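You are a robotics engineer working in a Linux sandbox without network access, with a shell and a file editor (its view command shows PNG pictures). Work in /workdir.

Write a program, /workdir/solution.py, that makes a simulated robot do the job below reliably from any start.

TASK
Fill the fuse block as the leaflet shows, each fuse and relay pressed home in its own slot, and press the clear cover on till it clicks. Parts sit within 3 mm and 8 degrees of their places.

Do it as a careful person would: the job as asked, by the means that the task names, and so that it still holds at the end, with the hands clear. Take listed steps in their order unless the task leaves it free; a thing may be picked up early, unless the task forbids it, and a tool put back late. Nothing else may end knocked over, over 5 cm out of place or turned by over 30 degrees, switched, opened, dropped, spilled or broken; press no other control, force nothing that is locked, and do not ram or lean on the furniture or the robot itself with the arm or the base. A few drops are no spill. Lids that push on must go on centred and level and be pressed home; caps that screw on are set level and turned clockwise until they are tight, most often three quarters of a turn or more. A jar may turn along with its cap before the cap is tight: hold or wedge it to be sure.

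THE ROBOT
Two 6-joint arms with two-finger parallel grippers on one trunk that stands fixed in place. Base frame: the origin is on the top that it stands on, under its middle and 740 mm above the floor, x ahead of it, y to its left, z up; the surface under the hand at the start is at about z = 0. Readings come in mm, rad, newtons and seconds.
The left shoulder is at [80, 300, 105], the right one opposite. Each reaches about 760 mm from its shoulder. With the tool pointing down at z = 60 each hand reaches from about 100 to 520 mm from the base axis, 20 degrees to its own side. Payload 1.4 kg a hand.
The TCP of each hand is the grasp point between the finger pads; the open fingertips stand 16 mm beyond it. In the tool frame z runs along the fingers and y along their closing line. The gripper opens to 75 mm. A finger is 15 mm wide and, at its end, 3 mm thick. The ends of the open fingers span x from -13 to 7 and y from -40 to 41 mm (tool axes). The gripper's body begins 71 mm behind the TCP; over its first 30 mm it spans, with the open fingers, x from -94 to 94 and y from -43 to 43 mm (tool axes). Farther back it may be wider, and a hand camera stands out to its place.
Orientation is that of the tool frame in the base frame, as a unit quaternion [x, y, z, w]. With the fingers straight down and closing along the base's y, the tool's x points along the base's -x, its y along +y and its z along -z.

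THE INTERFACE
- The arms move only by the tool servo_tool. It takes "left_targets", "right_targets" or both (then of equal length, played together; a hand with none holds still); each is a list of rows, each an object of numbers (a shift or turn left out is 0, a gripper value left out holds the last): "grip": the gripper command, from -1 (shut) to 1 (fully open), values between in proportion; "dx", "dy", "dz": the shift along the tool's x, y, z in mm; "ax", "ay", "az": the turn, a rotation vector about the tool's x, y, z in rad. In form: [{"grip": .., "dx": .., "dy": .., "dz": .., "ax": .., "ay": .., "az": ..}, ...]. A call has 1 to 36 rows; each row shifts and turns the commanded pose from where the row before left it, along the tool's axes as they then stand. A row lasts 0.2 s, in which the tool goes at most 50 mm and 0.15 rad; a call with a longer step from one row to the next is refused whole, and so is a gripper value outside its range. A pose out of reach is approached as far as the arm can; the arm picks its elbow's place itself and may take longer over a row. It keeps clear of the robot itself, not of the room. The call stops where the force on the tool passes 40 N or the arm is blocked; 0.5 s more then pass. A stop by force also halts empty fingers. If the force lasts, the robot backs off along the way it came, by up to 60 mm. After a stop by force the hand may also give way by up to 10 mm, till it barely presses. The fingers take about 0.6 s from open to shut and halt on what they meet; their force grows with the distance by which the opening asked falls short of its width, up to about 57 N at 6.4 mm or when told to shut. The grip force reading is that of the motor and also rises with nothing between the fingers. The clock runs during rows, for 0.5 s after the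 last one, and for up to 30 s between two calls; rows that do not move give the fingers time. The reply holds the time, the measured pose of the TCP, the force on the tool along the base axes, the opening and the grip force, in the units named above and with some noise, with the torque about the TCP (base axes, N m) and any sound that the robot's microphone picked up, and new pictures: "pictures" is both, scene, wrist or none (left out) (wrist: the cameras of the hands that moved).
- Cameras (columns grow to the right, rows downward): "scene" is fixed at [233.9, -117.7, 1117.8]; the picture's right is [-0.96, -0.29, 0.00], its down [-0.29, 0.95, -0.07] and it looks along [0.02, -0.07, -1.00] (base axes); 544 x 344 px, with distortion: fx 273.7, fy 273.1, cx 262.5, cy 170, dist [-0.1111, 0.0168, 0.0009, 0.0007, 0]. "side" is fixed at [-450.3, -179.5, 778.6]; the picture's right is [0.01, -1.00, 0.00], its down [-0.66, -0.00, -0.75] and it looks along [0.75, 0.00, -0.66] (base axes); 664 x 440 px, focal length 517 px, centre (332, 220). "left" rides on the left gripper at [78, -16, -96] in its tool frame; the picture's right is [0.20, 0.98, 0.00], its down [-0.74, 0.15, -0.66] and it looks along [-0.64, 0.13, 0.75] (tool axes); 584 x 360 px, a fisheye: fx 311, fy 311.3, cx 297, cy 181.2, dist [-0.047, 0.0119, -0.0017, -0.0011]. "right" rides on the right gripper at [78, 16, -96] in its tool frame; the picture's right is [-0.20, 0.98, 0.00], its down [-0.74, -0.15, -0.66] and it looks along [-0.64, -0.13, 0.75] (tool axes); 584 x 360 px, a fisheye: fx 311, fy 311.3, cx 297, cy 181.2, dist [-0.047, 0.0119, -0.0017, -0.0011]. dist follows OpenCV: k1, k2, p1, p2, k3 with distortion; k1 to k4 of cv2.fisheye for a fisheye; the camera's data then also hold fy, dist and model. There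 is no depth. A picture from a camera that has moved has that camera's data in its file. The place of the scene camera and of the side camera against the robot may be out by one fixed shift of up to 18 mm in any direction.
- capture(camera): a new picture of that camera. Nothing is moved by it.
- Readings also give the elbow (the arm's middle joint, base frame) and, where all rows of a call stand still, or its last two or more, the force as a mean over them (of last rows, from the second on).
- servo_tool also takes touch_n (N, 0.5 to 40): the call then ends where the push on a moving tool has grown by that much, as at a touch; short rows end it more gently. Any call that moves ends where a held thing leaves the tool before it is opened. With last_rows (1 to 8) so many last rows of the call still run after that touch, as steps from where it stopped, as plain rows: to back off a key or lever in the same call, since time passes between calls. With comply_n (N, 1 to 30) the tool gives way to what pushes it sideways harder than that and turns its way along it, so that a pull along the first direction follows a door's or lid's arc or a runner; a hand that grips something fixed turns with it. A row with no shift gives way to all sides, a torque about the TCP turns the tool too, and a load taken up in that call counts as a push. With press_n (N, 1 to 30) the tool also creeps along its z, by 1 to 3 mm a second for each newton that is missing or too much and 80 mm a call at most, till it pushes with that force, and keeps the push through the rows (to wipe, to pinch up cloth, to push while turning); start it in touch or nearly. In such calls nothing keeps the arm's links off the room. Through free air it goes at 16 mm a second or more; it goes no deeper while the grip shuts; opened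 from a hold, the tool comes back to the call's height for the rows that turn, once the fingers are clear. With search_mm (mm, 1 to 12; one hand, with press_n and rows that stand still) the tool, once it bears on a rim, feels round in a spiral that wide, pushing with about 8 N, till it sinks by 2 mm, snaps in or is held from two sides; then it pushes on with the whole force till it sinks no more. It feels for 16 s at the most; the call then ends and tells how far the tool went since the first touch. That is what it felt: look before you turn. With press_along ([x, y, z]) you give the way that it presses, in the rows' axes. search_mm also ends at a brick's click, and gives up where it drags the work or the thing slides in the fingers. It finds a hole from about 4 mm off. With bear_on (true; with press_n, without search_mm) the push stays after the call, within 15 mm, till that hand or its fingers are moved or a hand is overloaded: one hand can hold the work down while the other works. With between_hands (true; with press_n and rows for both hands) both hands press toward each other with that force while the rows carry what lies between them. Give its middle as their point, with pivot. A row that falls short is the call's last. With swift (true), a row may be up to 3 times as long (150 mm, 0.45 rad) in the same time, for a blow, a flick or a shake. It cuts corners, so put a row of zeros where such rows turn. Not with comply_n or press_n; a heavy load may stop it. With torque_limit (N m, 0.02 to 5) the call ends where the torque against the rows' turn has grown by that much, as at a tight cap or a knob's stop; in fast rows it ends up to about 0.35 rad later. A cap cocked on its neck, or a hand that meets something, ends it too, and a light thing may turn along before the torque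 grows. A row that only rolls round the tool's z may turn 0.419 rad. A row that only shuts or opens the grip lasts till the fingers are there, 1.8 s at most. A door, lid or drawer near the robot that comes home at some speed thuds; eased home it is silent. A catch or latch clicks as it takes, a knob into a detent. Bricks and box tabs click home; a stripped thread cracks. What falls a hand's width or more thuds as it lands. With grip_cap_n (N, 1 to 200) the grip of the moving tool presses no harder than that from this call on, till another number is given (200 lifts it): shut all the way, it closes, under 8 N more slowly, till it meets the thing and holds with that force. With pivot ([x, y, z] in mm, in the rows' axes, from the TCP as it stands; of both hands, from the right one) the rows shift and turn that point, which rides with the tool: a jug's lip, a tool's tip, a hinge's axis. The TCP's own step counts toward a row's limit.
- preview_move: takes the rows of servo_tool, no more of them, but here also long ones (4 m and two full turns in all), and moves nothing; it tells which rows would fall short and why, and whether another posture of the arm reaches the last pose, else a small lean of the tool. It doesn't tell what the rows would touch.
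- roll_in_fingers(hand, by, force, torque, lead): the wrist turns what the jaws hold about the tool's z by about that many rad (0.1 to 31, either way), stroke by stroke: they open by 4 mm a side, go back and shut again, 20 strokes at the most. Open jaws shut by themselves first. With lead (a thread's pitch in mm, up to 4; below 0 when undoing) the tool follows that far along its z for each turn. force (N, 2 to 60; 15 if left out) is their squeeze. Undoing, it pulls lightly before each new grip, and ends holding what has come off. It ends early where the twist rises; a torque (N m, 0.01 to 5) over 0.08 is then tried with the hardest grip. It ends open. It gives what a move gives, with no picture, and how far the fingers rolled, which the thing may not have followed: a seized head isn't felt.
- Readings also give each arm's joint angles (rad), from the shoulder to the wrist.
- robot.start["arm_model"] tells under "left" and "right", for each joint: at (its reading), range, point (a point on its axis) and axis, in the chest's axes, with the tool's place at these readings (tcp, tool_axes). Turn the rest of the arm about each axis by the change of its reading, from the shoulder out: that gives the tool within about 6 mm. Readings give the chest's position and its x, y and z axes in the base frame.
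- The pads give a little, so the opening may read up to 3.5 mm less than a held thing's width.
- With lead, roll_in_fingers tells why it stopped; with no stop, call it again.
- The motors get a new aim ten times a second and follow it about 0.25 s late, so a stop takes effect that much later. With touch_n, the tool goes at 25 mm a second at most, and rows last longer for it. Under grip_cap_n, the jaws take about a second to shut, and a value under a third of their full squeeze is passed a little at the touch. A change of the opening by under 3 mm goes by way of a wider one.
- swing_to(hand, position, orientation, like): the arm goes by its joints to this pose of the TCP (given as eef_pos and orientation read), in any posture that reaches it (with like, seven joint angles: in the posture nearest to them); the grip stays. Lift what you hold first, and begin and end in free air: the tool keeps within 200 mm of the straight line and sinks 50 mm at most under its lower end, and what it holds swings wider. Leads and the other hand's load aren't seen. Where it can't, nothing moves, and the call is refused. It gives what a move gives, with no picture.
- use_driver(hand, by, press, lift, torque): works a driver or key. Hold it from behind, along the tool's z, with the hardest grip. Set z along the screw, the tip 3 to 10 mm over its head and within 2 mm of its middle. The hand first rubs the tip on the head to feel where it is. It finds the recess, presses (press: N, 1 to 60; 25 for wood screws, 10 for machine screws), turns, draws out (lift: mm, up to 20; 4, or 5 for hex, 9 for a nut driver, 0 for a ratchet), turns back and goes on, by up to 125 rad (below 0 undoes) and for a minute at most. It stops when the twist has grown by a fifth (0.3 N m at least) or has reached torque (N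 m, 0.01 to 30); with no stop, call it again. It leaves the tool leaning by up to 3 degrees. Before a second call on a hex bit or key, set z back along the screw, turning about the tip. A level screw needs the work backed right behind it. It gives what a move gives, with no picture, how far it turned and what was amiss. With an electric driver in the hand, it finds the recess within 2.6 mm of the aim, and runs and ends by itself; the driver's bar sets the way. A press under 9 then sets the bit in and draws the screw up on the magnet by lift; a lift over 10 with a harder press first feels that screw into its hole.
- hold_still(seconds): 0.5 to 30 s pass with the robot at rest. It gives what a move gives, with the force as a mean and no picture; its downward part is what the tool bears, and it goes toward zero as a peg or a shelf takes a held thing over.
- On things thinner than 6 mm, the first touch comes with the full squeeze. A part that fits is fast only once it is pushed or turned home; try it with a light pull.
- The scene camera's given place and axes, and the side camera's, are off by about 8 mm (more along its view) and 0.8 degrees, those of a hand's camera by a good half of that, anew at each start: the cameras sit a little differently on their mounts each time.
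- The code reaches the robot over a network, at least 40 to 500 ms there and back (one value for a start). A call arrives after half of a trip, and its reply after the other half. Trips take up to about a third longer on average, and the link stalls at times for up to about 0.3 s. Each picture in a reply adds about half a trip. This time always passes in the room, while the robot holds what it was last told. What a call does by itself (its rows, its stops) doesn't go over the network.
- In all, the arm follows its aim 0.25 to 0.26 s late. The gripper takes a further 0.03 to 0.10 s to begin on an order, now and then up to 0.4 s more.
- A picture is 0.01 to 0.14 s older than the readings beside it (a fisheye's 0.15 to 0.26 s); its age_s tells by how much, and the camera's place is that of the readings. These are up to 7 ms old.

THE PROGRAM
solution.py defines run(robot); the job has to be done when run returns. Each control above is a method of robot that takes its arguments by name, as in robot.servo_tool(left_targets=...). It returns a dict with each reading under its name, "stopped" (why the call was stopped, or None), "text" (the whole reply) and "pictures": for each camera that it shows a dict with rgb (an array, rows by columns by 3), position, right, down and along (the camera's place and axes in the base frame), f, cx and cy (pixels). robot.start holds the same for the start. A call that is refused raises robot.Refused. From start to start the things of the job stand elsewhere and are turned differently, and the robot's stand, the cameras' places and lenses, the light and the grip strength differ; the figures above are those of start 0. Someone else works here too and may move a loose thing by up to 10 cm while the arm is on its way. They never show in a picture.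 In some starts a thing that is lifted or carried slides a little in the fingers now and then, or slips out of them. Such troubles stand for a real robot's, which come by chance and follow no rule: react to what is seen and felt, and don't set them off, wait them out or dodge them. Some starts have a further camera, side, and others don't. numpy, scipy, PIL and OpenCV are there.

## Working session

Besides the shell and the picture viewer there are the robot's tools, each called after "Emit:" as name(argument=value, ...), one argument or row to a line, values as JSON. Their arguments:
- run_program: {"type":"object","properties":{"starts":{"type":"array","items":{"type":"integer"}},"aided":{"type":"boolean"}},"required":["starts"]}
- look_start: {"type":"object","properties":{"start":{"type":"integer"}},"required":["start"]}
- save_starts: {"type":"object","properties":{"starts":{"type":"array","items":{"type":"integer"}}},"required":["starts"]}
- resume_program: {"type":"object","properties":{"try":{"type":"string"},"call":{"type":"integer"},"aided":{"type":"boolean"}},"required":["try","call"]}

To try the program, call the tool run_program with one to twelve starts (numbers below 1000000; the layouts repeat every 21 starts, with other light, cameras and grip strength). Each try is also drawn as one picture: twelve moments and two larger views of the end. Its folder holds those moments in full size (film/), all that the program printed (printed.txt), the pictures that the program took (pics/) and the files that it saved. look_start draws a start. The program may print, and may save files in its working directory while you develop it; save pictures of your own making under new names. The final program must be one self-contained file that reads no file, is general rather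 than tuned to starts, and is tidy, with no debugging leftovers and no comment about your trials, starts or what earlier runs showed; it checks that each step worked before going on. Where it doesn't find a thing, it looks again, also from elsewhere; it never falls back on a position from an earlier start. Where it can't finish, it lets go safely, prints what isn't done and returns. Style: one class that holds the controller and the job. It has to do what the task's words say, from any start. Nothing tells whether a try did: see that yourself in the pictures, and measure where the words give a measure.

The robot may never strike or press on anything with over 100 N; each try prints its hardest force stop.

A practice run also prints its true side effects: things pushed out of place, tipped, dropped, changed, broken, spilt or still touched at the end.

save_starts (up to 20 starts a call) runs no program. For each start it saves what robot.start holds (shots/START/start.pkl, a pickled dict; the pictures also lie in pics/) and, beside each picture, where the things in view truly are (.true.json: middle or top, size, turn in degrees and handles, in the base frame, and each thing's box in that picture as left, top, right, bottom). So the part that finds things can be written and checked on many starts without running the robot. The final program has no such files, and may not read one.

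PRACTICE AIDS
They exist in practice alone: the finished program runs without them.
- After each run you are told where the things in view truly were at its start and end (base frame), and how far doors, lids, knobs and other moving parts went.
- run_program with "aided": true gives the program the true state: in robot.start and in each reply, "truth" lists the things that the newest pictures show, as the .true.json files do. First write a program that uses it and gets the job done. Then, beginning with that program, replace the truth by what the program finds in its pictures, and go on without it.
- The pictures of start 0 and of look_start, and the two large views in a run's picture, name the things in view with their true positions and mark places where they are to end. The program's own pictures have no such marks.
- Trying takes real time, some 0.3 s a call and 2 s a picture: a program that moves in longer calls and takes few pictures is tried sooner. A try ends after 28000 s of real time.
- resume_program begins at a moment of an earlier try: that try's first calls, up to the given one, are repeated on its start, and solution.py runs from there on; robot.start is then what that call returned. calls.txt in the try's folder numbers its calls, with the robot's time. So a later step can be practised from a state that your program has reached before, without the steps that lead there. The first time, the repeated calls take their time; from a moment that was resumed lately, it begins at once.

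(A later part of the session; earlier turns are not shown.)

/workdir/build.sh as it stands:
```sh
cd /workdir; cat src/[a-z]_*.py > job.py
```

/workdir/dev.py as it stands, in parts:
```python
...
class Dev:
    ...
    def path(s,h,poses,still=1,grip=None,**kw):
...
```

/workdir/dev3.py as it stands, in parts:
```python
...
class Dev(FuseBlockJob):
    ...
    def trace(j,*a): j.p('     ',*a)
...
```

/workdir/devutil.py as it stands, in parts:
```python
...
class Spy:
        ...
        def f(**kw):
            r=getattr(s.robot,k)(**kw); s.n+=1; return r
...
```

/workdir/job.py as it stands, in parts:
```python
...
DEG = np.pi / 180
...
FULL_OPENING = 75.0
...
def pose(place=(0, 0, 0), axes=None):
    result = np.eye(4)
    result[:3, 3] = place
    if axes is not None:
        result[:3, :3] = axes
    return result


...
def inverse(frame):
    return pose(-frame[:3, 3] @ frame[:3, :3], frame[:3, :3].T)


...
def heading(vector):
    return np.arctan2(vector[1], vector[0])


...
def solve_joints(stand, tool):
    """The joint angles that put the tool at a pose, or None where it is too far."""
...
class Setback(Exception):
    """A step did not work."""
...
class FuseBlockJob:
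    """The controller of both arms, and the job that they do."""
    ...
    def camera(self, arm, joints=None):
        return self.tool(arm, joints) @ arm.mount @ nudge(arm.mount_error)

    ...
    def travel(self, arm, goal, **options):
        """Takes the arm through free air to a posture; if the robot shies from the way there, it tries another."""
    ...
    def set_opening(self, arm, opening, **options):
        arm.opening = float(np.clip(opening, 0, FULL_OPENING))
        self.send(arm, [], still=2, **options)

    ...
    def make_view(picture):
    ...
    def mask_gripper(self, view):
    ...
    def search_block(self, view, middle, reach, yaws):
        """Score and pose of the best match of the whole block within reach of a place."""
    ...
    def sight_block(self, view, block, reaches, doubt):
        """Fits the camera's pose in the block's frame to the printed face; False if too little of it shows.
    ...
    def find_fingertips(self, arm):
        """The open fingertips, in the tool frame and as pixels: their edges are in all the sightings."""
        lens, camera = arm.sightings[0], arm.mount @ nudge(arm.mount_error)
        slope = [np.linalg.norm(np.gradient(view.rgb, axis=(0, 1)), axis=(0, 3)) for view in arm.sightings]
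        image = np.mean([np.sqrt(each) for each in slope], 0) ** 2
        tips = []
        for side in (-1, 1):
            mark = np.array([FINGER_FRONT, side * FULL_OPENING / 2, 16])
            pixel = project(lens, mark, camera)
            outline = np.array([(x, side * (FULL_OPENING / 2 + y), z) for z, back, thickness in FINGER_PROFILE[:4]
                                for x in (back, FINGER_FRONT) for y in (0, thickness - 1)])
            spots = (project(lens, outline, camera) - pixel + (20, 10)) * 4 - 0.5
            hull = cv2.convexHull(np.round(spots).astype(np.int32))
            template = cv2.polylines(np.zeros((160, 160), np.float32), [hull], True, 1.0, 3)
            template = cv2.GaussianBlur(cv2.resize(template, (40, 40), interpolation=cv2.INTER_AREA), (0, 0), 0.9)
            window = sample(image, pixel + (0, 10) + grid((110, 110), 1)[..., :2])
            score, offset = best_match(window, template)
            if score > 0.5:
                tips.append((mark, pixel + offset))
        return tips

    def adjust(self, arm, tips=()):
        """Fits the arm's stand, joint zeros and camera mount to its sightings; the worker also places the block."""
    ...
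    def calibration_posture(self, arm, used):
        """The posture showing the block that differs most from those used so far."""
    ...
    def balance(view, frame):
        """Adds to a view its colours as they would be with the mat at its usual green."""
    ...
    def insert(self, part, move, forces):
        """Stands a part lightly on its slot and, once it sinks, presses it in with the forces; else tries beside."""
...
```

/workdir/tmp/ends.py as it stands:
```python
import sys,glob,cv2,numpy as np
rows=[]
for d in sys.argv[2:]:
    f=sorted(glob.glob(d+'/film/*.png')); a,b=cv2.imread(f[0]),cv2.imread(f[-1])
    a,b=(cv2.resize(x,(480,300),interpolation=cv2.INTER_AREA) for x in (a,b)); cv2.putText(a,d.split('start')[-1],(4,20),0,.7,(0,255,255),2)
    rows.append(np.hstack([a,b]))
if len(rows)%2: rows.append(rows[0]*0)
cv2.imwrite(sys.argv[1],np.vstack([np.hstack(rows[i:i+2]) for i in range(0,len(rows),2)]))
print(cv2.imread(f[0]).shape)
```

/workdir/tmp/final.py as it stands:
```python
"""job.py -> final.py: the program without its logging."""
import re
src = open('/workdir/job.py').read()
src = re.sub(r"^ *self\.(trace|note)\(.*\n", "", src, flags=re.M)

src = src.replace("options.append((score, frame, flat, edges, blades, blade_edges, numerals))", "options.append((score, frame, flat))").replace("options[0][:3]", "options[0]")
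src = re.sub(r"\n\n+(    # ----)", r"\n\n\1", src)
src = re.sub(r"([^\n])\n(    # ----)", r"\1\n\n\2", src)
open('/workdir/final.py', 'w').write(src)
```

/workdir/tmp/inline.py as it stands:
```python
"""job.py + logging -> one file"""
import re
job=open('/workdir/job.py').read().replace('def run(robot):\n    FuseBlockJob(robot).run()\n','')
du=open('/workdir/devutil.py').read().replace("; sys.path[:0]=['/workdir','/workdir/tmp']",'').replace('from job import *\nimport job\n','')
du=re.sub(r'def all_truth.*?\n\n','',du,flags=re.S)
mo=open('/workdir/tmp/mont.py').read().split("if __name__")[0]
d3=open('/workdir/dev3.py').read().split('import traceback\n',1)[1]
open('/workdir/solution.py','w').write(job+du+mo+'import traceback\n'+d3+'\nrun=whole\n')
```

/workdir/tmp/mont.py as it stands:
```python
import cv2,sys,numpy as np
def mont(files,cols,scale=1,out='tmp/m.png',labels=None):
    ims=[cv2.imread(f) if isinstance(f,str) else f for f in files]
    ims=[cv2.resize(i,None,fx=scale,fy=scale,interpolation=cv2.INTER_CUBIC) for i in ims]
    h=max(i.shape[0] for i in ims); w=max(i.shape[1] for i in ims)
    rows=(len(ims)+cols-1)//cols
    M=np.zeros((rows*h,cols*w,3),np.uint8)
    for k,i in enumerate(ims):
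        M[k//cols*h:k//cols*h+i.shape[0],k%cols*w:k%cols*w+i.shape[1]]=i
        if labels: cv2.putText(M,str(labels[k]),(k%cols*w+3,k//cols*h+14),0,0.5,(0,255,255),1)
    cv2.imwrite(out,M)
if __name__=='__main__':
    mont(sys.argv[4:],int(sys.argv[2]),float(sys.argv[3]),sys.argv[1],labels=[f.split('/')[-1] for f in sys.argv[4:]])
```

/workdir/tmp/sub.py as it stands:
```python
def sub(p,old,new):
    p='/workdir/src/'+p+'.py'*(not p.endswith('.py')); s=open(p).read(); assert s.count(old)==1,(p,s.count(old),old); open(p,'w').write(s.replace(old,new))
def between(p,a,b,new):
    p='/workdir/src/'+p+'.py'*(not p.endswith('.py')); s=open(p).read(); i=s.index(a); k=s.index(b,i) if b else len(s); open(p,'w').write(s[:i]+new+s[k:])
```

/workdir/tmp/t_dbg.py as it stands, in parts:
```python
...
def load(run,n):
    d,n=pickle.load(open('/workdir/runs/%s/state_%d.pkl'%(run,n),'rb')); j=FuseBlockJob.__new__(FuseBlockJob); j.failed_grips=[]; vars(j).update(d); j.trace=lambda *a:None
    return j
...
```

```bash
cd /workdir; sed -n '/def __init__(self, robot)/,/def nominal/p' job.py; cp -r src src_050; cp final.py final_050.py
cat > tmp/t_cal3.py <<'EOF'
import sys,glob,json; sys.path.insert(0,'/workdir')
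from devutil import *
from PIL import Image
def pic(f):
    d=json.load(open(f[:-4]+'.json')); d['rgb']=np.array(Image.open(f).convert('RGB')); return d
run=sys.argv[1]; name=sys.argv[2] if len(sys.argv)>2 else 'right'
P='/workdir/runs/%s/pics/'%run
print(pic(P+'000_scene.png').keys())
EOF
python3 tmp/t_cal3.py 051_start1010; ls shots | head -50; ls shots/2
```

```text
    def __init__(self, robot):
        self.robot = robot
        self.reply = robot.start
        self.random = np.random.default_rng(0)
        self.arms = [self.make_arm(name, sign) for name, sign in (("right", 1), ("left", -1))]
        self.worker = self.helper = self.busy = None
        self.block = self.leaflet = self.cover = None
        self.holders, self.parts, self.failed_grips = [], [], []
        self.latched, self.shyness = False, 0
        places = [(kind, colour, (x, y, 0)) for kind, colour, x, y in PLAN]
        places.append(("cover", "black", (LEDGE_Z + LID[2] - FACE_Z) * Z))
        self.slots = [Record(kind=kind, colour=colour, place=pose(place), part=None, tries=0, setbacks=0)
                      for kind, colour, place in places]
        self.face, self.face_patches = self.draw_face()

    # ---- The arms' state ----

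    def make_arm(self, name, sign):
        model = self.reply["arm_model"][name]
        base = np.array([*np.round(model["point"][0][:2], -1), round(self.reply["chest position"][2])])
        arm = Record(name=name, sign=sign, base=base, stand=pose(base), offsets=np.zeros(6), mount_error=np.zeros(6),
                     stand_error=np.zeros(5), lag=USUAL_LAG.copy(), opening=FULL_OPENING, load=np.zeros((0, 3)),
                     sightings=[], calibrated=False, adrift=False,
                     parked=np.array([-sign * 1.95, -0.4, 1.7, 1.3, 0, 0]))
        arm.command, arm.joints = self.read_joints(arm), self.read_joints(arm)
        arm.mount = inverse(self.nominal(arm, arm.command)) @ self.make_view(self.reply["pictures"][name]).pose
        return arm

    def read_joints(self, arm):
        """The joint readings, with both arms counted alike and sharpened by the finer reading of the TCP."""
        read = self.reply[arm.name + "_joint angles"]
        joints = np.array([arm.sign * read[0], read[1], read[3], read[4],
                           arm.sign * (read[5] - np.pi / 2), arm.sign * read[6]])
        lever = slopes(lambda values: self.nominal(arm, values)[:3, 3], joints)
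        missing = self.reply[arm.name + "_eef_pos"] - self.nominal(arm, joints)[:3, 3]
        return joints + lever.T @ np.linalg.solve(lever @ lever.T + 1e4 * np.eye(3), missing)

    def take_reply(self, arm, reply, path=()):
        """Notes where the joints are now; the first one trails its motor on the side that it came from."""
        self.reply = reply
        for sound in re.findall(r"\w+", " ".join(re.findall(r"heard:(.*)", reply["text"]))):
            self.latched = LATCH_SOUNDS.get(sound, self.latched)
        read, swing = self.read_joints(arm), arm.joints[0]
        for angle in [joints[0] for joints in path if abs(joints[0] - read[0]) > 0.015] + [read[0]]:
            swing = np.clip(swing, angle - BACKLASH, angle + BACKLASH)
        arm.joints = np.r_[swing, read[1:]]

    @staticmethod
    def nominal(arm, joints):
dict_keys(['position', 'right', 'down', 'along', 'f', 'cx', 'cy', 'fy', 'dist', 'model', 'age_s', 'rgb'])
0
1
10
11
12
13
14
15
16
17
18
19
2
20
21
22
23
24
25
26
27
28
29
3
30
31
32
33
34
35
36
37
38
39
4
5
6
7
8
9
pics
start.pkl
```

Emit:
save_starts(
  starts=[1010],
)

```text
shots/1010: start.pkl, pics/000_scene.true.json, pics/000_right.true.json, pics/000_left.true.json, pics/000_side.true.json
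```

```bash
cd /workdir; cat > tmp/t_cal3.py <<'EOF'
import sys,glob,json; sys.path.insert(0,'/workdir')
from devutil import *
from PIL import Image
def pic(f):
    d=json.load(open(f[:-4]+'.json')); d['rgb']=np.array(Image.open(f).convert('RGB')); return d
def begin(start):
    S=pickle.load(open('/workdir/shots/%s/start.pkl'%start,'rb'))
    j=FuseBlockJob(Record(start=S)); j.trace=lambda *a:None
    view=j.make_view(S['pictures']['scene'])
    _,j.block=j.search_block(view,np.array([300.0,0]),480,np.arange(0,360,5)*DEG)
    j.worker,j.helper=j.arms; j.busy=j.worker
    return j
def look(j,arm,f):
    view=j.make_view(pic(f)); view.arm=arm; view.joints=solve_joints(pose(arm.base),view.pose@inverse(arm.mount)); view.opening=75.
    view.pose=j.camera(arm,view.joints); j.mask_gripper(view); j.balance(view,j.block); return view
if __name__=='__main__':
    run=sys.argv[1]; j=begin(run.split('start')[1]); arm=j.worker
    for f in sorted(glob.glob('/workdir/runs/%s/pics/*_right.png'%run))[1:]:
        view=look(j,arm,f)
        yaw=heading(j.block[:,0]); wide=len(arm.sightings)<2
        s,block=j.search_block(view,j.block[:3,3],70 if wide else 20,yaw+DEG*(np.arange(-9,10,1.5) if wide else np.arange(-2,3,2)))
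        ok=j.sight_block(view,block,(7,7,3,1.5),30)
        print(f[-13:-10],'%.2f'%s,(block-j.block)[:2,3],round((heading(block[:,0])-yaw)/DEG,1),ok,getattr(view,'patches',0),end=' ')
        if not ok or view.patches<len(j.face_patches)/3: print(); continue
        arm.sightings.append(view)
        tips=j.find_fingertips(arm) if len(arm.sightings)>=4 else ()
        r=j.adjust(arm,tips); arm.calibrated=r<2 and len(tips)==2
        print('res %.2f'%r,len(tips),j.block[:2,3],arm.offsets/DEG,arm.mount_error[:3],arm.mount_error[3:]/DEG)
EOF
python3 tmp/t_cal3.py 051_start1010
```

```text
008 0.53 [-32.77  11.48] -1.5 True 5 res 0.33 0 [ 304.63 -220.92] [ 0.   -0.13 -0.03  1.73  0.06  1.06] [ 0.37  1.17 -2.44] [ 0.03 -0.14 -0.07]
011 0.49 [ 0.31 65.09] -6.0 True 4 res 3.00 0 [ 329.83 -193.73] [ 0.01  0.2  -0.22  8.3  -5.96 14.4 ] [11.71 15.49 31.65] [-2.61  5.18  1.71]
014 0.00 [-24.91 -11.74] -2.0 False 0 
018 0.51 [  1.05 -13.26] 0.0 True 6 res 7.87 0 [ 291.9 -212.2] [ -0.02   0.39 -14.81  18.6   -6.17   1.13] [-29.11 -38.83  32.6 ] [-12.71   0.69  10.34]
021 0.18 [-9.65 -9.84] -2.0 False 0 
024 0.18 [-17.15  -5.5 ] -2.0 False 0 
026 0.00 [-23.02 -13.93] -2.0 False 0 
029 0.00 [-1.87 21.46] -2.0 False 0 
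032 0.24 [-12.94   3.16] 2.0 False 0 
034 0.45 [11.54  9.96] 2.0 True 5 res 10.97 0 [ 301.28 -209.58] [ -0.01   0.2  -10.99  16.3   -5.78   8.49] [-20.34  -3.27  40.9 ] [-1.88  0.53  4.55]
037 0.00 [ 15.17 -18.99] -2.0 False 0 
040 0.00 [-24.91 -13.39] -2.0 False 0 
043 0.00 [ 17.61 -10.88] -2.0 True 9 res 15.72 1 [ 296.36 -217.15] [-0.01 -0.36 -8.18 12.42 -0.52  3.97] [-1.49 -5.   10.76] [-1.17  0.49  0.57]
046 0.63 [-10.54   5.93] 0.0 True 8 res 22.52 2 [ 297.79 -222.3 ] [-0.    0.07 -2.73  5.77  1.36  0.29] [ 3.02 -3.35 -3.04] [-0.61  0.13  0.42]
049 0.68 [-1.88 -1.67] 0.0 True 9 res 22.84 2 [ 297.69 -222.43] [-0.    0.16 -1.92  4.93  1.33 -0.15] [ 2.4  -2.33 -3.96] [-0.36  0.4   0.25]
052 0.67 [ 1.33 -1.12] 0.0 True 10 res 22.04 2 [ 297.6  -222.55] [-0.   -0.04 -1.75  4.8   1.34 -0.48] [ 2.78 -2.07 -4.01] [-0.32  0.3   0.44]
055 0.53 [ 0.16 -2.02] 0.0 True 4 res 21.25 2 [ 297.33 -222.76] [-0.   -0.02 -1.93  4.98  1.35 -0.36] [ 2.48 -2.39 -3.76] [-0.32  0.44  0.15]
058 0.66 [1.84 0.55] 0.0 True 8 res 20.55 2 [ 297.37 -222.7 ] [-0.   -0.03 -1.88  4.93  1.34 -0.21] [ 2.11 -2.2  -3.96] [-0.28  0.59 -0.05]
060 0.70 [2.12 0.54] 0.0 True 9 res 19.87 2 [ 297.61 -222.21] [-0.    0.22 -1.91  4.87  1.23 -0.31] [ 2.29 -2.21 -4.15] [-0.28  0.5  -0.01]
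063 0.69 [ 1.06 -0.64] 0.0 True 11 res 19.35 2 [ 297.61 -222.31] [-0.    0.27 -1.87  4.8   1.22 -0.41] [ 2.38 -2.35 -4.53] [-0.31  0.47  0.02]
066 0.66 [ 2.96 -1.7 ] 0.0 True 9 res 18.87 2 [ 297.51 -222.79] [-0.    0.2  -1.76  4.75  1.3  -0.61] [ 2.57 -2.17 -4.9 ] [-0.32  0.4   0.1 ]
069 0.63 [-0.84  2.46] 0.0 True 9 res 18.46 2 [ 297.33 -222.65] [-0.    0.25 -1.74  4.68  1.29 -0.81] [ 2.8  -2.07 -5.48] [-0.33  0.33  0.13]
071 0.69 [0.95 0.64] 0.0 True 9 res 17.99 2 [ 297.47 -222.49] [ 0.    0.28 -1.75  4.66  1.28 -0.63] [ 2.5  -2.23 -5.4 ] [-0.35  0.41  0.01]
074 0.59 [2.22 0.1 ] 0.0 True 11 res 17.55 2 [ 297.39 -222.65] [ 0.    0.31 -1.73  4.65  1.31 -0.81] [ 2.86 -2.09 -5.64] [-0.35  0.28  0.24]
076 0.73 [0.26 0.26] 0.0 True 9 res 17.13 2 [ 297.3  -222.64] [ 0.    0.3  -1.67  4.61  1.32 -0.95] [ 3.2  -1.98 -5.72] [-0.35  0.17  0.35]
079 0.64 [-0.54  0.5 ] 0.0 True 5 res 16.76 2 [ 297.24 -222.65] [-0.    0.29 -1.71  4.64  1.33 -0.67] [ 2.59 -1.96 -5.75] [-0.34  0.38  0.11]
081 0.58 [ 0.46 -0.63] 0.0 True 7 res 16.40 2 [ 297.3  -222.66] [ 0.    0.29 -1.74  4.65  1.32 -0.68] [ 2.57 -2.16 -5.69] [-0.35  0.37  0.1 ]
084 0.57 [0.45 0.31] 0.0 True 5 res 16.05 2 [ 297.17 -222.71] [ 0.    0.27 -1.68  4.63  1.33 -0.83] [ 2.92 -1.95 -5.85] [-0.34  0.27  0.25]
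086 0.67 [ 1.55 -0.8 ] 0.0 True 8 res 15.75 2 [ 297.2  -222.75] [-0.    0.25 -1.69  4.64  1.34 -0.73] [ 2.68 -2.13 -5.77] [-0.36  0.35  0.14]
089 0.63 [0.75 1.81] 0.0 True 10 res 15.40 2 [ 297.23 -222.7 ] [ 0.    0.32 -1.7   4.65  1.32 -0.65] [ 2.52 -2.28 -5.74] [-0.4   0.39  0.08]
```

```bash
cd /workdir; cat tmp/sub.py; python3 tmp/ends.py tmp/ends051.png runs/051_start*; cat src/h_hand.py
```

```text
def sub(p,old,new):
    p='/workdir/src/'+p+'.py'*(not p.endswith('.py')); s=open(p).read(); assert s.count(old)==1,(p,s.count(old),old); open(p,'w').write(s.replace(old,new))
def between(p,a,b,new):
    p='/workdir/src/'+p+'.py'*(not p.endswith('.py')); s=open(p).read(); i=s.index(a); k=s.index(b,i) if b else len(s); open(p,'w').write(s[:i]+new+s[k:])
(400, 640, 3)
    # ---- Taking a part and putting it down ----

    @staticmethod
    def lowest(frame, points):
        return apply(frame, points)[:, 2].min()

    def hover(self, part, move):
        """The tool's pose above a part, from which the hand's camera sees it between the fingers."""
        tool = part.frame @ move.pick
        top = apply(part.frame, part.shape.corners)[:, 2].max()
        height = np.clip(top + 20 - self.lowest(tool, FINGER_END), 35, 45)
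        return shifted(tool, height * (Z - tool[:3, 2] * (0.8, 0.8, 0)))

    def search_near(self, part, view, frame, axis, reach, cost):
        """The pose that suits a view best, of those shifted across an axis and turned about it; each mm has a cost."""
        shape, clues, options = part.shape, [self.clues(view, part, frame)], []
        shifts = grid((2 * reach + 0.5,) * 2, 2).reshape(-1, 3) @ raising(axis)
        for angle in np.arange(-9, 10, 3) * DEG:
            trial = turned(frame, turn(angle * axis @ frame[:3, :3]), shape.middle)
            fills = self.coverage([view], clues, shape.size, np.resize(trial[:3, :3], (len(shifts), 3, 3)),
                                  apply(frame, shape.middle) + shifts)[2]
            scores = self.search_outline(view, shape, trial, shifts) + 0.4 * fills
            scores -= cost * np.hypot(np.linalg.norm(shifts * (1, 1, 0.4), axis=1), 50 * angle)
            options.append((scores.max(), fills[scores.argmax()], shifted(trial, shifts[scores.argmax()])))
        return max(options, key=lambda option: option[0])[1:]

    def confirm(self, part, view):
        """Corrects a part's place from a view; it stays sure only if it is seen to lie as thought.

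        Less is asked of a part that was found in the same place again.
        """
        part.sure, shape = False, part.shape
        grazing = ramp(unit(view.pose[:3, 3] - self.middle(part))[2], 0.7, 0.3)
        fill, start = self.search_near(part, view, part.frame, Z, 9, 0.005)
        lying = self.leaning_prior(shape, part.frame, part.flat, 0.3 + grazing)

        def prior(frame):
            return np.r_[lying(frame), grazing * (apply(frame, shape.middle) - self.middle(part))[:2] / 0.4]

        frame = self.fit_shape([view], shape, start, part.colour, prior, (0,) * 4)[0]
        edges, blade_edges = self.agreement([view], shape, frame)
        self.trace('confirm', fill, edges, blade_edges, grazing, difference(part.frame, frame) * (1, 1, 1, 57, 57, 57))
        if edges > 0.45 + 0.17 * ramp(fill + blade_edges, 0.55, 0.2) - 0.1 * min(part.failures, 2):
            part.frame, part.sure = frame, True

    def approach(self, part, move):
        """Takes the open hand over a part and makes sure that it still lies there."""
        self.set_opening(move.arm, move.opening)
        self.travel(move.arm, self.posture(move.arm, self.hover(part, move)), still=1)
        self.confirm(part, self.look(move.arm))
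        if not part.sure:
            raise Setback("it does not lie as thought")

    def fit_held(self, part, view, doubt, ground=None):
        """Corrects how a part sits in the fingers from a view; ground is the block's pose if the part rests on it."""
        shape, tool = part.shape, self.tool(view.arm, view.joints)
        hold = inverse(tool) @ self.search_near(part, view, tool @ part.hold, tool[:3, 1], 7, 0.03)[1]

        def prior(frame):
            now = inverse(tool) @ frame
            slide = apply(now, shape.middle) - apply(hold, shape.middle)
            gap = self.lowest(inverse(ground) @ frame, part.foot) if ground is not None else 0
            return np.r_[slide / (doubt, 0.5, doubt), turn_vector(now[:3, :3] @ hold[:3, :3].T) / 0.012, gap / 0.2]

        reaches = (3, 0, 0, 0, 0) if part.colour in HUES else (0,) * 5
        part.hold = inverse(tool) @ self.fit_shape([view], shape, tool @ hold, part.colour, prior, reaches)[0]

    def take(self, part, move):
        """Lowers the open hand around a part, onto its support if the part is thin, and lifts it."""
        arm, shape, tool = move.arm, part.shape, part.frame @ move.pick
        heights, holder = apply(part.frame, shape.corners)[:, 2], self.holder_of(part)
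        support = holder.shape.size[2] if holder else heights.min()
        if holder:
            tool = shifted(tool, (support - self.lowest(tool, FINGER_END)) * Z)
        touches = self.lowest(tool, FINGER_END) < support + 1.5
        rise = heights.max() + 5 - self.lowest(tool, FINGER_END)
        self.settle(arm, shifted(tool, rise * Z), 1.0 if part.kind == "small" else 1.5)
        if not self.move_by(arm, -(rise + 3 * touches) * Z, still=1):
            raise Setback("the hand was stopped above it")
        tool = self.tool(arm)
        if touches:
            tool = shifted(tool, (support - self.lowest(tool, FINGER_END)) * Z)
        self.shut(arm)
        body = np.abs(move.axes[:, 1]) @ shape.size
        if not body - 4 < self.width(arm) < move.width + 1.5:
            self.set_opening(arm, move.opening)
            raise Setback("the fingers did not close on it squarely")
        found = inverse(tool) @ part.frame
        axes = turn(np.cross(found[:3, :3] @ move.axes[:, 1], Y)) @ found[:3, :3]
        beside = axes[1, 2] * (self.width(arm) + 1.2 - body) / 2
        part.hold = pose(apply(found, shape.middle) * (1, 0, 1) + beside * Y - axes @ shape.middle, axes)
        part.width, part.carried, arm.load = self.width(arm), True, apply(part.hold, shape.corners)
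        if move.target.slot and heights.min() > FACE_Z - 3 and part.frame[2, 2] < 0.6:
            part.foot = shape.corners[heights < heights.min() + 1].mean(0, keepdims=True)
            view = self.look(arm)
            self.fit_held(part, view, 2, self.seen_block(view, self.block))
        if holder:
            self.pry_out(arm, holder)
        self.rise(arm, 45)
        self.check_hold(arm, part)

    def holder_of(self, part):
        """The holder in which a part is wedged, with its blades across the holder's slots, or None."""
        points = apply(part.frame, part.shape.corners)
        for holder in self.holders if part.colour in HUES else ():
            sunk = distance_to_solids(points, [solid(holder.frame, *holder.shape.boxes[0])]).min() < -1.5
            if sunk and part.frame[2, 2] > 0.95 and abs(part.frame[:3, 0] @ holder.frame[:3, 0]) < 0.7:
                return holder
        return None

    def pry_out(self, arm, holder):
        """Levers a wedged part out over a fingertip, since its holder is light enough to come along if it is pulled."""
        tool = shifted(self.tool(arm, arm.command), -8 * Z)
        side = np.sign(tool[:3, 1] @ (holder.frame[:3, 3] - tool[:3, 3]))
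        fulcrum = TIP + side * (self.width(arm) / 2 + 3) * Y
        self.send(arm, [self.posture(arm, turned(tool, turn(X * side * angle), fulcrum))
                        for angle in np.arange(0, 61, 4) * DEG], still=2)

    def check_hold(self, arm, part):
        if abs(self.width(arm) - part.width) > 2:
            raise Setback("it is not between the fingers")

    def let_go(self, part, move):
        """Opens the hand and takes it up from a part."""
        arm = move.arm
        self.set_opening(arm, move.release)
        part.carried, arm.load = False, np.zeros((0, 3))
        self.rise(arm, 45)

    def put_down(self, part, move):
        arm, frame = move.arm, move.target.frame
        tool = frame @ inverse(part.hold)
        self.travel(arm, self.posture(arm, shifted(tool, 40 * Z)))
        self.check_hold(arm, part)
        self.glide(arm, shifted(tool, 6 * Z), lag=True)
        self.move_by(arm, -9 * Z, 2.5, still=1)
        self.check_hold(arm, part)
        place = np.r_[apply(self.tool(arm) @ part.hold, part.shape.middle)[:2], self.lowest(frame, part.shape.corners)]
        part.frame, part.flat = self.resting(part.shape, levelled(frame[:3, :3]), place), True
        self.let_go(part, move)

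    # ---- Pressing a part home ----

    def push(self, arm, start, point, forces):
        """Leans on a point with a series of forces, by aiming the soft joints beyond a posture.

        Gives False if that is more than the joints can give in this posture, or than there is room for.
        """
        local = apply(inverse(self.tool(arm)), point)
        lever = slopes(lambda joints: apply(self.tool(arm, joints), local), arm.joints)
        strains, path = np.array(forces) @ lever / STIFFNESS, []
        if np.abs(strains).max() > 13 * DEG or np.linalg.norm(strains @ lever.T, axis=1).max() > 108:
            return False
        for strain in strains:
            path += self.in_steps(arm, (path or [arm.command])[-1], start + strain, 12)
        part_way = self.allowed(arm, path)
        self.send(arm, part_way, still=2)
        return len(part_way) == len(path)

    def press(self, arm, start, point, forces):
        """Presses down harder and harder until a catch is heard, and eases off again; False if it could not."""
        done = all(self.latched or self.push(arm, start, point, [-force * Z]) for force in forces)
        self.push(arm, start, point, [-3 * Z])
        return done

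    def insert(self, part, move, forces):
        """Stands a part lightly on its slot and, once it sinks, presses it in with the forces; else tries beside."""
        arm, slot, block = move.arm, inverse(self.block) @ move.target.frame, self.block
        length, drift, self.latched = BLADE_LENGTHS[part.kind], np.zeros(3), False
        part.foot = part.shape.corners[:, 2].min() * Z[None]

        def tool(shift):
            return block @ shifted(slot, shift + length * Z) @ inverse(part.hold)

        def offset():
            foot = part.foot[0]
            return apply(inverse(block) @ self.tool(arm) @ part.hold, foot) - apply(slot, foot + length * Z)

        def entering(shift):
            """How likely the part is to go in from a place, for each of the places where its slot may truly be."""
            return ramp(np.linalg.norm((PECKS - shift) * (0.8, 1, 0), axis=-1), 2.0, 0.7)

        self.travel(arm, self.posture(arm, tool(30 * Z)), still=1)
        self.check_hold(arm, part)
        view = self.look(arm)
        block = self.seen_block(view, block)
        self.fit_held(part, view, 0.5)
        chances = (1.5 + (PECKS ** 2).sum(1)) ** -2
        for _ in range(10):
            aim = PECKS[(entering(PECKS[:, None]) @ chances).argmax()]
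            self.settle(arm, tool(aim - drift + 3 * Z), 1.0, 2)
            self.move_by(arm, -6.5 * Z, 1.5, still=1)
            self.check_hold(arm, part)
            view = self.look(arm)
            block = self.seen_block(view, block)
            if slant(self.tool(arm)) < 25 * DEG and part.kind in ("small", "maxi"):
                self.fit_held(part, view, 2, block)
            level, off = offset()[2], (offset() - aim) * (1, 1, 0)
            drift += 0.4 * off
            self.note(part, np.r_[aim[:2], off[:2], level, getattr(view, 'patches', 0)])
            if level < -4 or entering(offset()) @ chances > 0.3 * entering(aim) @ chances:
                point = apply(self.tool(arm) @ part.hold, part.foot[0])
                start = self.posture(arm, shifted(self.tool(arm, arm.command), -block[:3, :3] @ off))
                wiggle = [1.5 * side * way - 2 * Z for way in block[:3, 1::-1].T for side in (1, -1)]
                self.push(arm, start, point, wiggle + [-2 * Z])
                firm = self.press(arm, start, point, PRESSES[:1])
                if not self.latched:
                    view = self.look(arm)
                    block = self.seen_block(view, block)
                    self.note(part, np.r_[offset(), getattr(view, 'patches', 0)])
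                if self.latched or offset()[2] < max(-4, min(level - (1.5 if firm else 0.6), -2)):
                    self.press(arm, start, point, forces)
                    part.frame, part.flat = shifted(move.target.frame, length / 2 * Z), True
                    return self.let_go(part, move)
                chances *= 1 - 0.85 * entering(offset())
            self.move_by(arm, (length + 5) * Z)
        raise Setback("it does not go into its slot")

    def press_from_above(self, part):
        """Presses a part that stands in its slot home with the fingertips."""
        arm, top = self.worker, apply(part.frame, part.shape.size[2] * Z)
        yaws = heading(self.block[:, 0]) + np.arange(4) * np.pi / 2
        tools = [pose(top, downward(yaw, pitch)) @ pose(-TIP) for pitch in np.arange(0, 40, 10) * DEG for yaw in yaws]
        tools = [tool for tool in tools
                 if all(self.joints_for(arm, shifted(tool, up * Z), 0.1) is not None for up in (-10, 40))]
        if not tools:
            raise Setback("it is out of reach")
        tool = min(tools, key=lambda tool: 4 * slant(tool) + abs(self.posture(arm, tool)[5]))
        self.set_opening(arm, 0)
        self.travel(arm, self.posture(arm, shifted(tool, 30 * Z)))
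        self.settle(arm, shifted(tool, 5 * Z), 1.5, 2)
        self.move_by(arm, -9 * Z, 2.5)
        self.press(arm, arm.command, top, PRESSES)
        self.rise(arm, 40)
```

View /workdir/tmp/ends051.png

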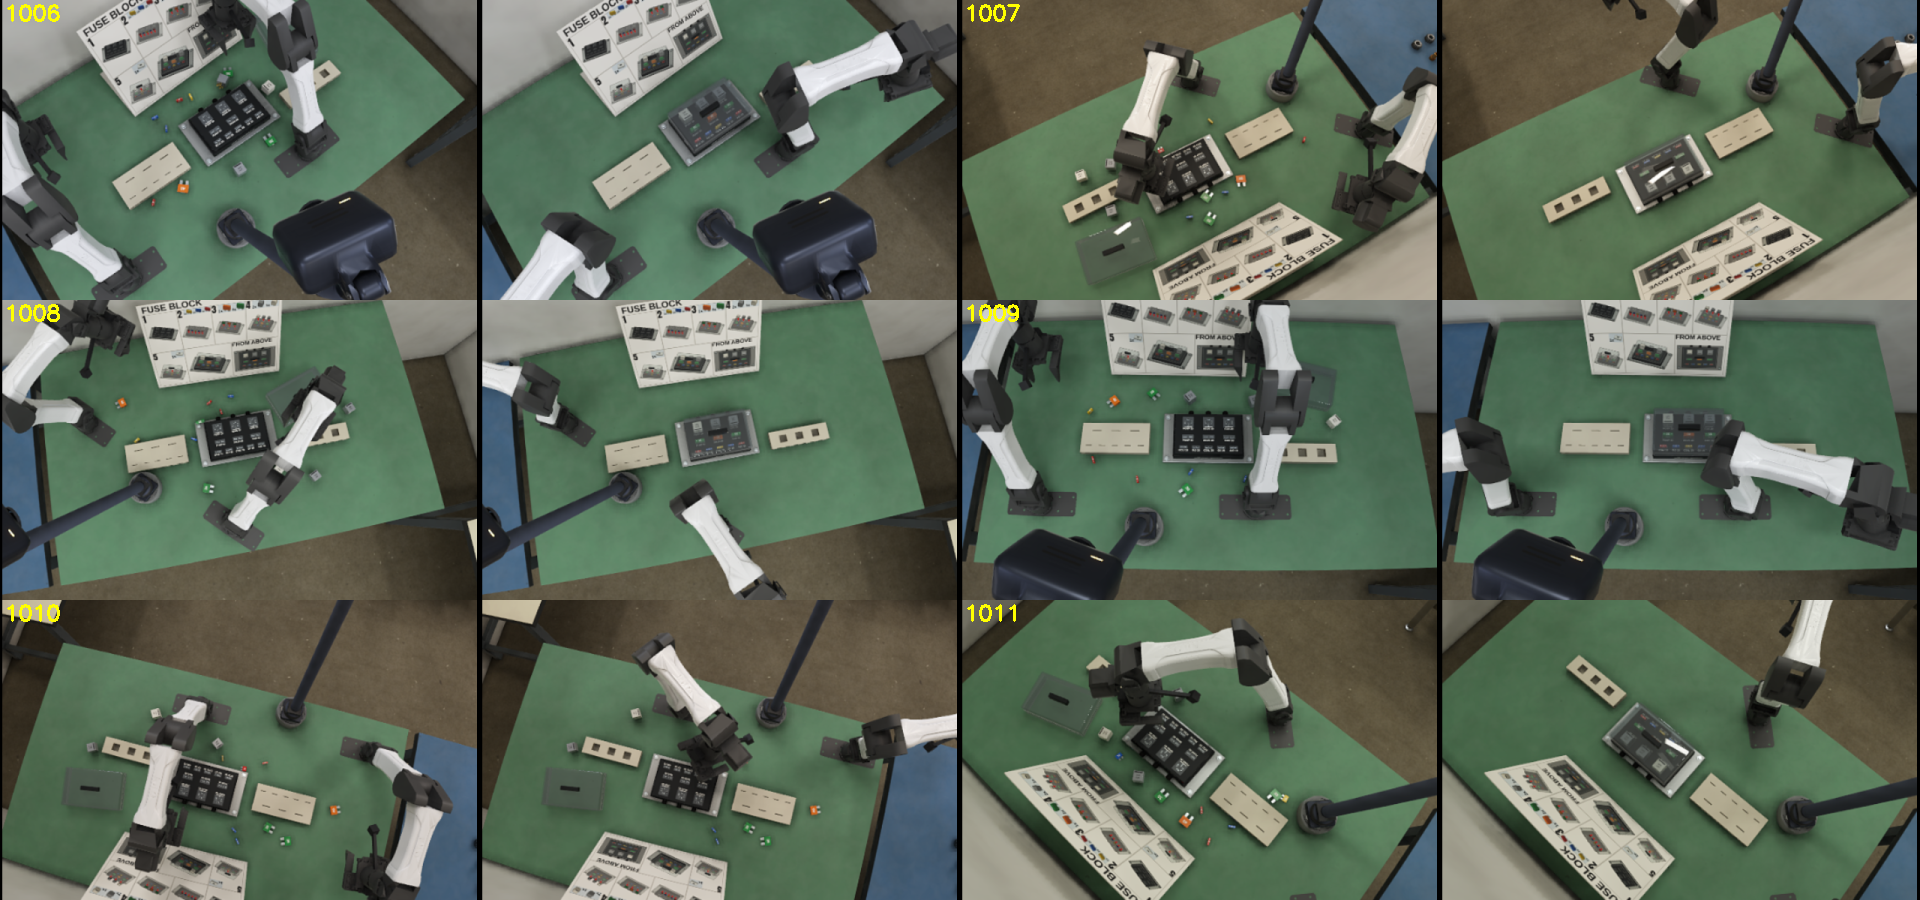

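```bash
cd /workdir; diff -r src src_050 && echo "src unchanged"; python3 - <<'EOF'
import sys; sys.path.insert(0,'tmp')
from sub import *
between('c_calib','    def calibrate(self, arm, wanted=10):',None,'''    def add_sighting(self, arm, view):
        """Finds the block in a view and refits the arm to it; a sighting that disagrees with the others is dropped.

        Five patches are the least, since four also match where the block is taken to be a column to one side.
        """
        yaw, wide = heading(self.block[:, 0]), len(arm.sightings) < 2
        _, block = self.search_block(view, self.block[:3, 3], 70 if wide else 20,
                                     yaw + DEG * (np.arange(-9, 10, 1.5) if wide else np.arange(-2, 3, 2)))
        if not self.sight_block(view, block, (7, 7, 3, 1.5), 30) or view.patches < max(len(self.face_patches) / 3, 5):
            return
        block = self.block
        arm.sightings.append(view)
        if self.adjust(arm) > 2:
            self.block, arm.sightings = block, arm.sightings[:-1] if len(arm.sightings) > 2 else []
            self.adjust(arm)
        if len(arm.sightings) >= 4:
            tips = self.find_fingertips(arm)
            arm.calibrated = self.adjust(arm, tips) < 2 and len(tips) == 2

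    def calibrate(self, arm, wanted=10):
        """Looks at the block from many sides, to learn where the hand truly is for what its joints read.

        If that leads nowhere, it begins anew.
        """
        self.set_opening(arm, FULL_OPENING)
        block = self.block
        for _ in range(3):
            self.block, arm.sightings, used = block, [], []
            self.adjust(arm)
            while len(used) < (3 * wanted if arm.calibrated else wanted + len(arm.sightings) // 2):
                used.append(self.calibration_posture(arm, used))
                try:
                    self.travel(arm, used[-1], still=1)
                except Setback:
                    continue
                self.add_sighting(arm, self.look(arm))
                self.trace('sighting', len(used), len(arm.sightings), arm.calibrated)
                if arm.calibrated and len(arm.sightings) >= wanted:
                    break
            if arm.calibrated:
                return
        raise Setback("the %s hand could not be calibrated on the block" % arm.name)
''')
EOF
sh build.sh; python3 tmp/lint.py job.py
grep -n "sightings" job.py
python3 - <<'EOF'
import glob,re
# number of calibration pictures in earlier runs: calls before first SURVEY
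for f in sorted(glob.glob('/workdir/runs/04[5-9]*/out.txt')):
    s=open(f).read(); m=re.search(r'SURVEY (\d+) (\d+)',s); print(f.split('/')[-2], m and m.groups(),end='; ')
EOF
```

```text
src unchanged
373:                     sightings=[], calibrated=False, adrift=False,
837:        """The open fingertips, in the tool frame and as pixels: their edges are in all the sightings."""
838:        lens, camera = arm.sightings[0], arm.mount @ nudge(arm.mount_error)
839:        slope = [np.linalg.norm(np.gradient(view.rgb, axis=(0, 1)), axis=(0, 3)) for view in arm.sightings]
858:        """Fits the arm's stand, joint zeros and camera mount to its sightings; the worker also places the block."""
865:        for view in arm.sightings:
876:                      for view, weight in zip(arm.sightings, weights)]
877:            result += [(project(arm.sightings[0], mark, arm.mount @ nudge(arm.mount_error)) - pixel) / 0.5
908:        yaw, wide = heading(self.block[:, 0]), len(arm.sightings) < 2
914:        arm.sightings.append(view)
916:            self.block, arm.sightings = block, arm.sightings[:-1] if len(arm.sightings) > 2 else []
918:        if len(arm.sightings) >= 4:
930:            self.block, arm.sightings, used = block, [], []
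932:            while len(used) < (3 * wanted if arm.calibrated else wanted + len(arm.sightings) // 2):
939:                self.trace('sighting', len(used), len(arm.sightings), arm.calibrated)
940:                if arm.calibrated and len(arm.sightings) >= wanted:
1133:        options, trial = [], Record(**vars(arm.sightings[0]))
2051:        self.learn_labels(self.worker.sightings)
2052:        for view in self.worker.sightings:
2191:            self.survey(list(self.worker.sightings))
045_start52 None; 045_start57 ('25', '84'); 045_start58 ('25', '74'); 045_start60 ('24', '78'); 045_start62 ('25', '78'); 045_start75 ('25', '78'); 046_start52 ('25', '66'); 046_start63 ('24', '74'); 046_start64 ('24', '73'); 046_start66 ('24', '78'); 046_start69 ('26', '76'); 046_start76 ('25', '76'); 047_start52 ('25', '66'); 047_start64 ('24', '74'); 047_start66 ('24', '77'); 047_start71 ('24', '82'); 047_start76 ('25', '69'); 047_start77 ('25', '73'); 048_start82 ('24', '61'); 048_start85 ('24', '82'); 048_start86 ('24', '76'); 048_start89 ('24', '76'); 048_start93 ('25', '71'); 048_start94 ('24', '73'); 
```

```bash
cd /workdir; python3 - <<'EOF'
import sys; sys.path.insert(0,'tmp')
from sub import *
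between('c_calib','    def calibrate(self, arm, wanted=10):',None,'''    def calibrate(self, arm, wanted=10):
        """Looks at the block from many sides, to learn where the hand truly is for what its joints read."""
        self.set_opening(arm, FULL_OPENING)
        used = []
        while len(used) < 4 * wanted and not (arm.calibrated and len(arm.sightings) >= wanted):
            used.append(self.calibration_posture(arm, used))
            try:
                self.travel(arm, used[-1], still=1)
            except Setback:
                continue
            self.add_sighting(arm, self.look(arm))
            self.trace('sighting', len(used), len(arm.sightings), arm.calibrated)
        if not arm.calibrated:
            raise Setback("the %s hand could not be calibrated on the block" % arm.name)
''')
sub('c_calib',"""            if score > 0.5:
                tips.append""","""            self.trace('tip', score)
            if score > 0.5:
                tips.append""")
EOF
sh build.sh; python3 tmp/lint.py job.py
cat > tmp/t_cal4.py <<'EOF'
from t_cal3 import *
from multiprocessing import Pool
def one(run):
    cv2.setNumThreads(1)
    j=begin(run.split('start')[1]); arm=j.worker; out=[]; tips=[]; res=[]
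    j.trace=lambda w,*a: tips.append(a[0]) if w=='tip' else None
    adj=j.adjust
    def adjust(arm,t=()):
        r=adj(arm,t); res.append(r); return r
    j.adjust=adjust
    if 'force5' in sys.argv: pass
    for f in sorted(glob.glob('/workdir/runs/%s/pics/*_right.png'%run))[1:31]:
        view=look(j,arm,f); n=len(arm.sightings); res.clear(); j.add_sighting(arm,view)
        out.append('%d%s'%(getattr(view,'patches',0),'(%s)'%','.join('%.1f'%r for r in res) if res else ''))
        if arm.calibrated and len(arm.sightings)>=10: break
    return '%s %s\n     tips %s offs %s'%(run,' '.join(out),np.array(tips)[[0,1,-2,-1]] if tips else None,arm.offsets/DEG)
if __name__=='__main__':
    with Pool(4) as p:
        for r in p.imap(one,sys.argv[1:]): print(r,flush=True)
EOF
nproc
```

```text
2
```

Emit:
save_starts(
  starts=[1000,1001,1002,1003,1004,1005,1006,1007,1008,1009,1011],
)

```text
shots/1000: start.pkl, pics/000_scene.true.json, pics/000_right.true.json, pics/000_left.true.json, pics/000_side.true.json
shots/1001: start.pkl, pics/000_scene.true.json, pics/000_right.true.json, pics/000_left.true.json, pics/000_side.true.json
shots/1002: start.pkl, pics/000_scene.true.json, pics/000_right.true.json, pics/000_left.true.json, pics/000_side.true.json
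shots/1003: start.pkl, pics/000_scene.true.json, pics/000_right.true.json, pics/000_left.true.json, pics/000_side.true.json
shots/1004: start.pkl, pics/000_scene.true.json, pics/000_right.true.json, pics/000_left.true.json, pics/000_side.true.json
shots/1005: start.pkl, pics/000_scene.true.json, pics/000_right.true.json, pics/000_left.true.json, pics/000_side.true.json
shots/1006: start.pkl, pics/000_scene.true.json, pics/000_right.true.json, pics/000_left.true.json, pics/000_side.true.json
shots/1007: start.pkl, pics/000_scene.true.json, pics/000_right.true.json, pics/000_left.true.json, pics/000_side.true.json
shots/1008: start.pkl, pics/000_scene.true.json, pics/000_right.true.json, pics/000_left.true.json, pics/000_side.true.json
shots/1009: start.pkl, pics/000_scene.true.json, pics/000_right.true.json, pics/000_left.true.json, pics/000_side.true.json
shots/1011: start.pkl, pics/000_scene.true.json, pics/000_right.true.json, pics/000_left.true.json, pics/000_side.true.json
```

```bash
cd /workdir/tmp; sed -i 's/Pool(4)/Pool(2)/' t_cal4.py; time OMP_NUM_THREADS=1 python3 t_cal4.py $(cd ../runs; ls -d 050* 051*)
```

```text
050_start1000 7(0.3) 11(0.3) 7(0.4) 9(0.5,0.5) 9(0.6,0.6) 9(0.6,0.6) 10(0.7,0.7) 10(0.7,0.7) 10(0.7,0.7) 9(0.7,0.7)
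     tips [0.61 0.53 0.83 0.7 ] offs [-0.   -0.   -0.16 -1.76 -0.33 -0.33]
050_start1001 
     tips None offs [0. 0. 0. 0. 0. 0.]
050_start1002 9(0.3) 9(0.3) 8(0.4) 11(0.5,0.6) 5(0.6,0.6) 7(0.6,0.6) 10(0.6,0.7) 11(0.7,0.7) 10(0.7,0.7) 11(0.7,0.7)
     tips [0.65 0.47 0.82 0.74] offs [ 0.    0.55 -0.29 -1.33 -0.83 -3.78]
050_start1003 9(0.3) 9(0.5) 11(0.6) 9(0.6,0.7) 9(0.7,0.7) 10(0.8,0.8) 9(0.8,0.8) 11(0.8,0.8) 11(0.9,0.9) 10(0.9,0.9)
     tips [0.72 0.58 0.75 0.66] offs [ 0.    0.31 -0.02 -0.52  0.37 -4.15]
050_start1004 5(0.2) 11(0.3) 9(0.4) 7(0.4,0.5) 11(0.5,0.5) 7(0.6,0.7) 10(0.6,0.7) 10(0.6,0.8) 11(0.7,0.8) 10(0.7,0.8)
     tips [0.78 0.66 0.87 0.67] offs [ 0.    0.5  -0.41  0.03 -1.29  0.39]
050_start1005 7(0.2) 9(0.4) 11(0.5) 8(0.8,0.8) 8(0.8,0.9) 7(0.8,0.9) 8(0.9,1.0) 7(1.0,1.1) 11(1.0,1.0) 9(1.0,1.0)
     tips [0.73 0.73 0.8  0.79] offs [-0.    0.09 -0.28  2.   -1.36 -2.13]
051_start1006 6(0.3) 9(0.5) 7(0.6) 7(0.8,1.0) 8(0.9,1.2) 9(0.9,1.1) 8(1.0,1.1) 11(1.0,1.1) 7(1.0,1.1) 10(1.0,1.1)
     tips [0.83 0.62 0.85 0.86] offs [ 0.    0.19 -0.5   3.71  0.53  2.38]
051_start1007 9(0.1) 9(0.4) 10(0.5) 7(0.6,0.6) 9(0.7,0.7) 7(0.7,0.7) 9(0.7,0.7) 10(0.8,0.7) 11(0.8,0.8) 11(0.9,0.9)
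     tips [0.8  0.43 0.88 0.73] offs [-0.    0.21 -0.2   2.43  0.74 -1.45]
051_start1008 11(0.2) 11(0.3) 7(0.5) 5(0.7,0.9) 9(0.8,0.9) 9(1.0,1.1) 10(1.0,1.0) 6(1.0,1.0) 9(1.0,1.0) 10(1.0,1.1)
     tips [0.87 0.54 0.94 0.71] offs [-0.   -0.03 -0.44  0.72  1.77  2.58]
051_start1009 5(0.2) 9(0.3) 8(0.5) 7(0.7,0.8) 11(0.8,0.8) 7(0.7,0.8) 10(0.9,0.9) 11(0.8,0.8) 10(0.9,0.9) 8(0.9,0.9)
     tips [0.85 0.8  0.8  0.85] offs [-0.   -0.24 -0.76  0.14  1.27  2.38]
051_start1010 5(0.3) 4 4 4 8(0.5) 6(0.9) 8(1.0,1.0) 7(1.0,1.0) 8(1.0,1.0) 7(1.0,1.0) 10(1.0,1.0) 7(1.0,1.0) 10(1.0,1.0)
     tips [0.78 0.63 0.87 0.69] offs [ 0.    0.08 -1.6   4.62  1.47 -0.92]
051_start1011 9(0.2) 9(0.3) 11(0.5) 10(0.6,0.6) 7(0.7,0.7) 11(0.7,0.8) 8(0.8,0.8) 11(0.8,0.8) 10(0.8,0.8) 7(0.8,0.8)
     tips [0.83 0.82 0.88 0.79] offs [-0.   -0.56 -0.41 -0.42  1.34  2.14]
real	0m41.943s
user	1m16.759s
sys	0m1.643s
```

```bash
cd /workdir; mkdir -p tmp/alt; sed 's|max(len(self.face_patches) / 3, 5)|max(len(self.face_patches) / 3, 4)|' job.py > tmp/alt/job.py; cd tmp; cat > t_cal5.py <<'EOF'
import importlib.util,sys
spec=importlib.util.spec_from_file_location('job','/workdir/tmp/alt/job.py'); m=importlib.util.module_from_spec(spec); sys.modules['job']=m; spec.loader.exec_module(m)
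from t_cal4 import *
print(one('051_start1010'))
EOF
python3 t_cal5.py; cd ..; python3 tmp/inline.py; python3 -c "import ast;ast.parse(open('solution.py').read())"
```

```text
051_start1010 5(0.3) 4(3.0,0.0) 4(11.2,0.0) 4(1.9) 8(0.5) 5(0.5) 9(0.7,0.7) 7(0.8,0.8) 8(0.9,0.9) 7(1.0,1.0) 10(1.0,1.0) 7(1.0,1.0) 10(1.0,1.0)
     tips [0.81 0.59 0.86 0.66] offs [ 0.    0.1  -1.48  4.47  1.48 -0.98]
```

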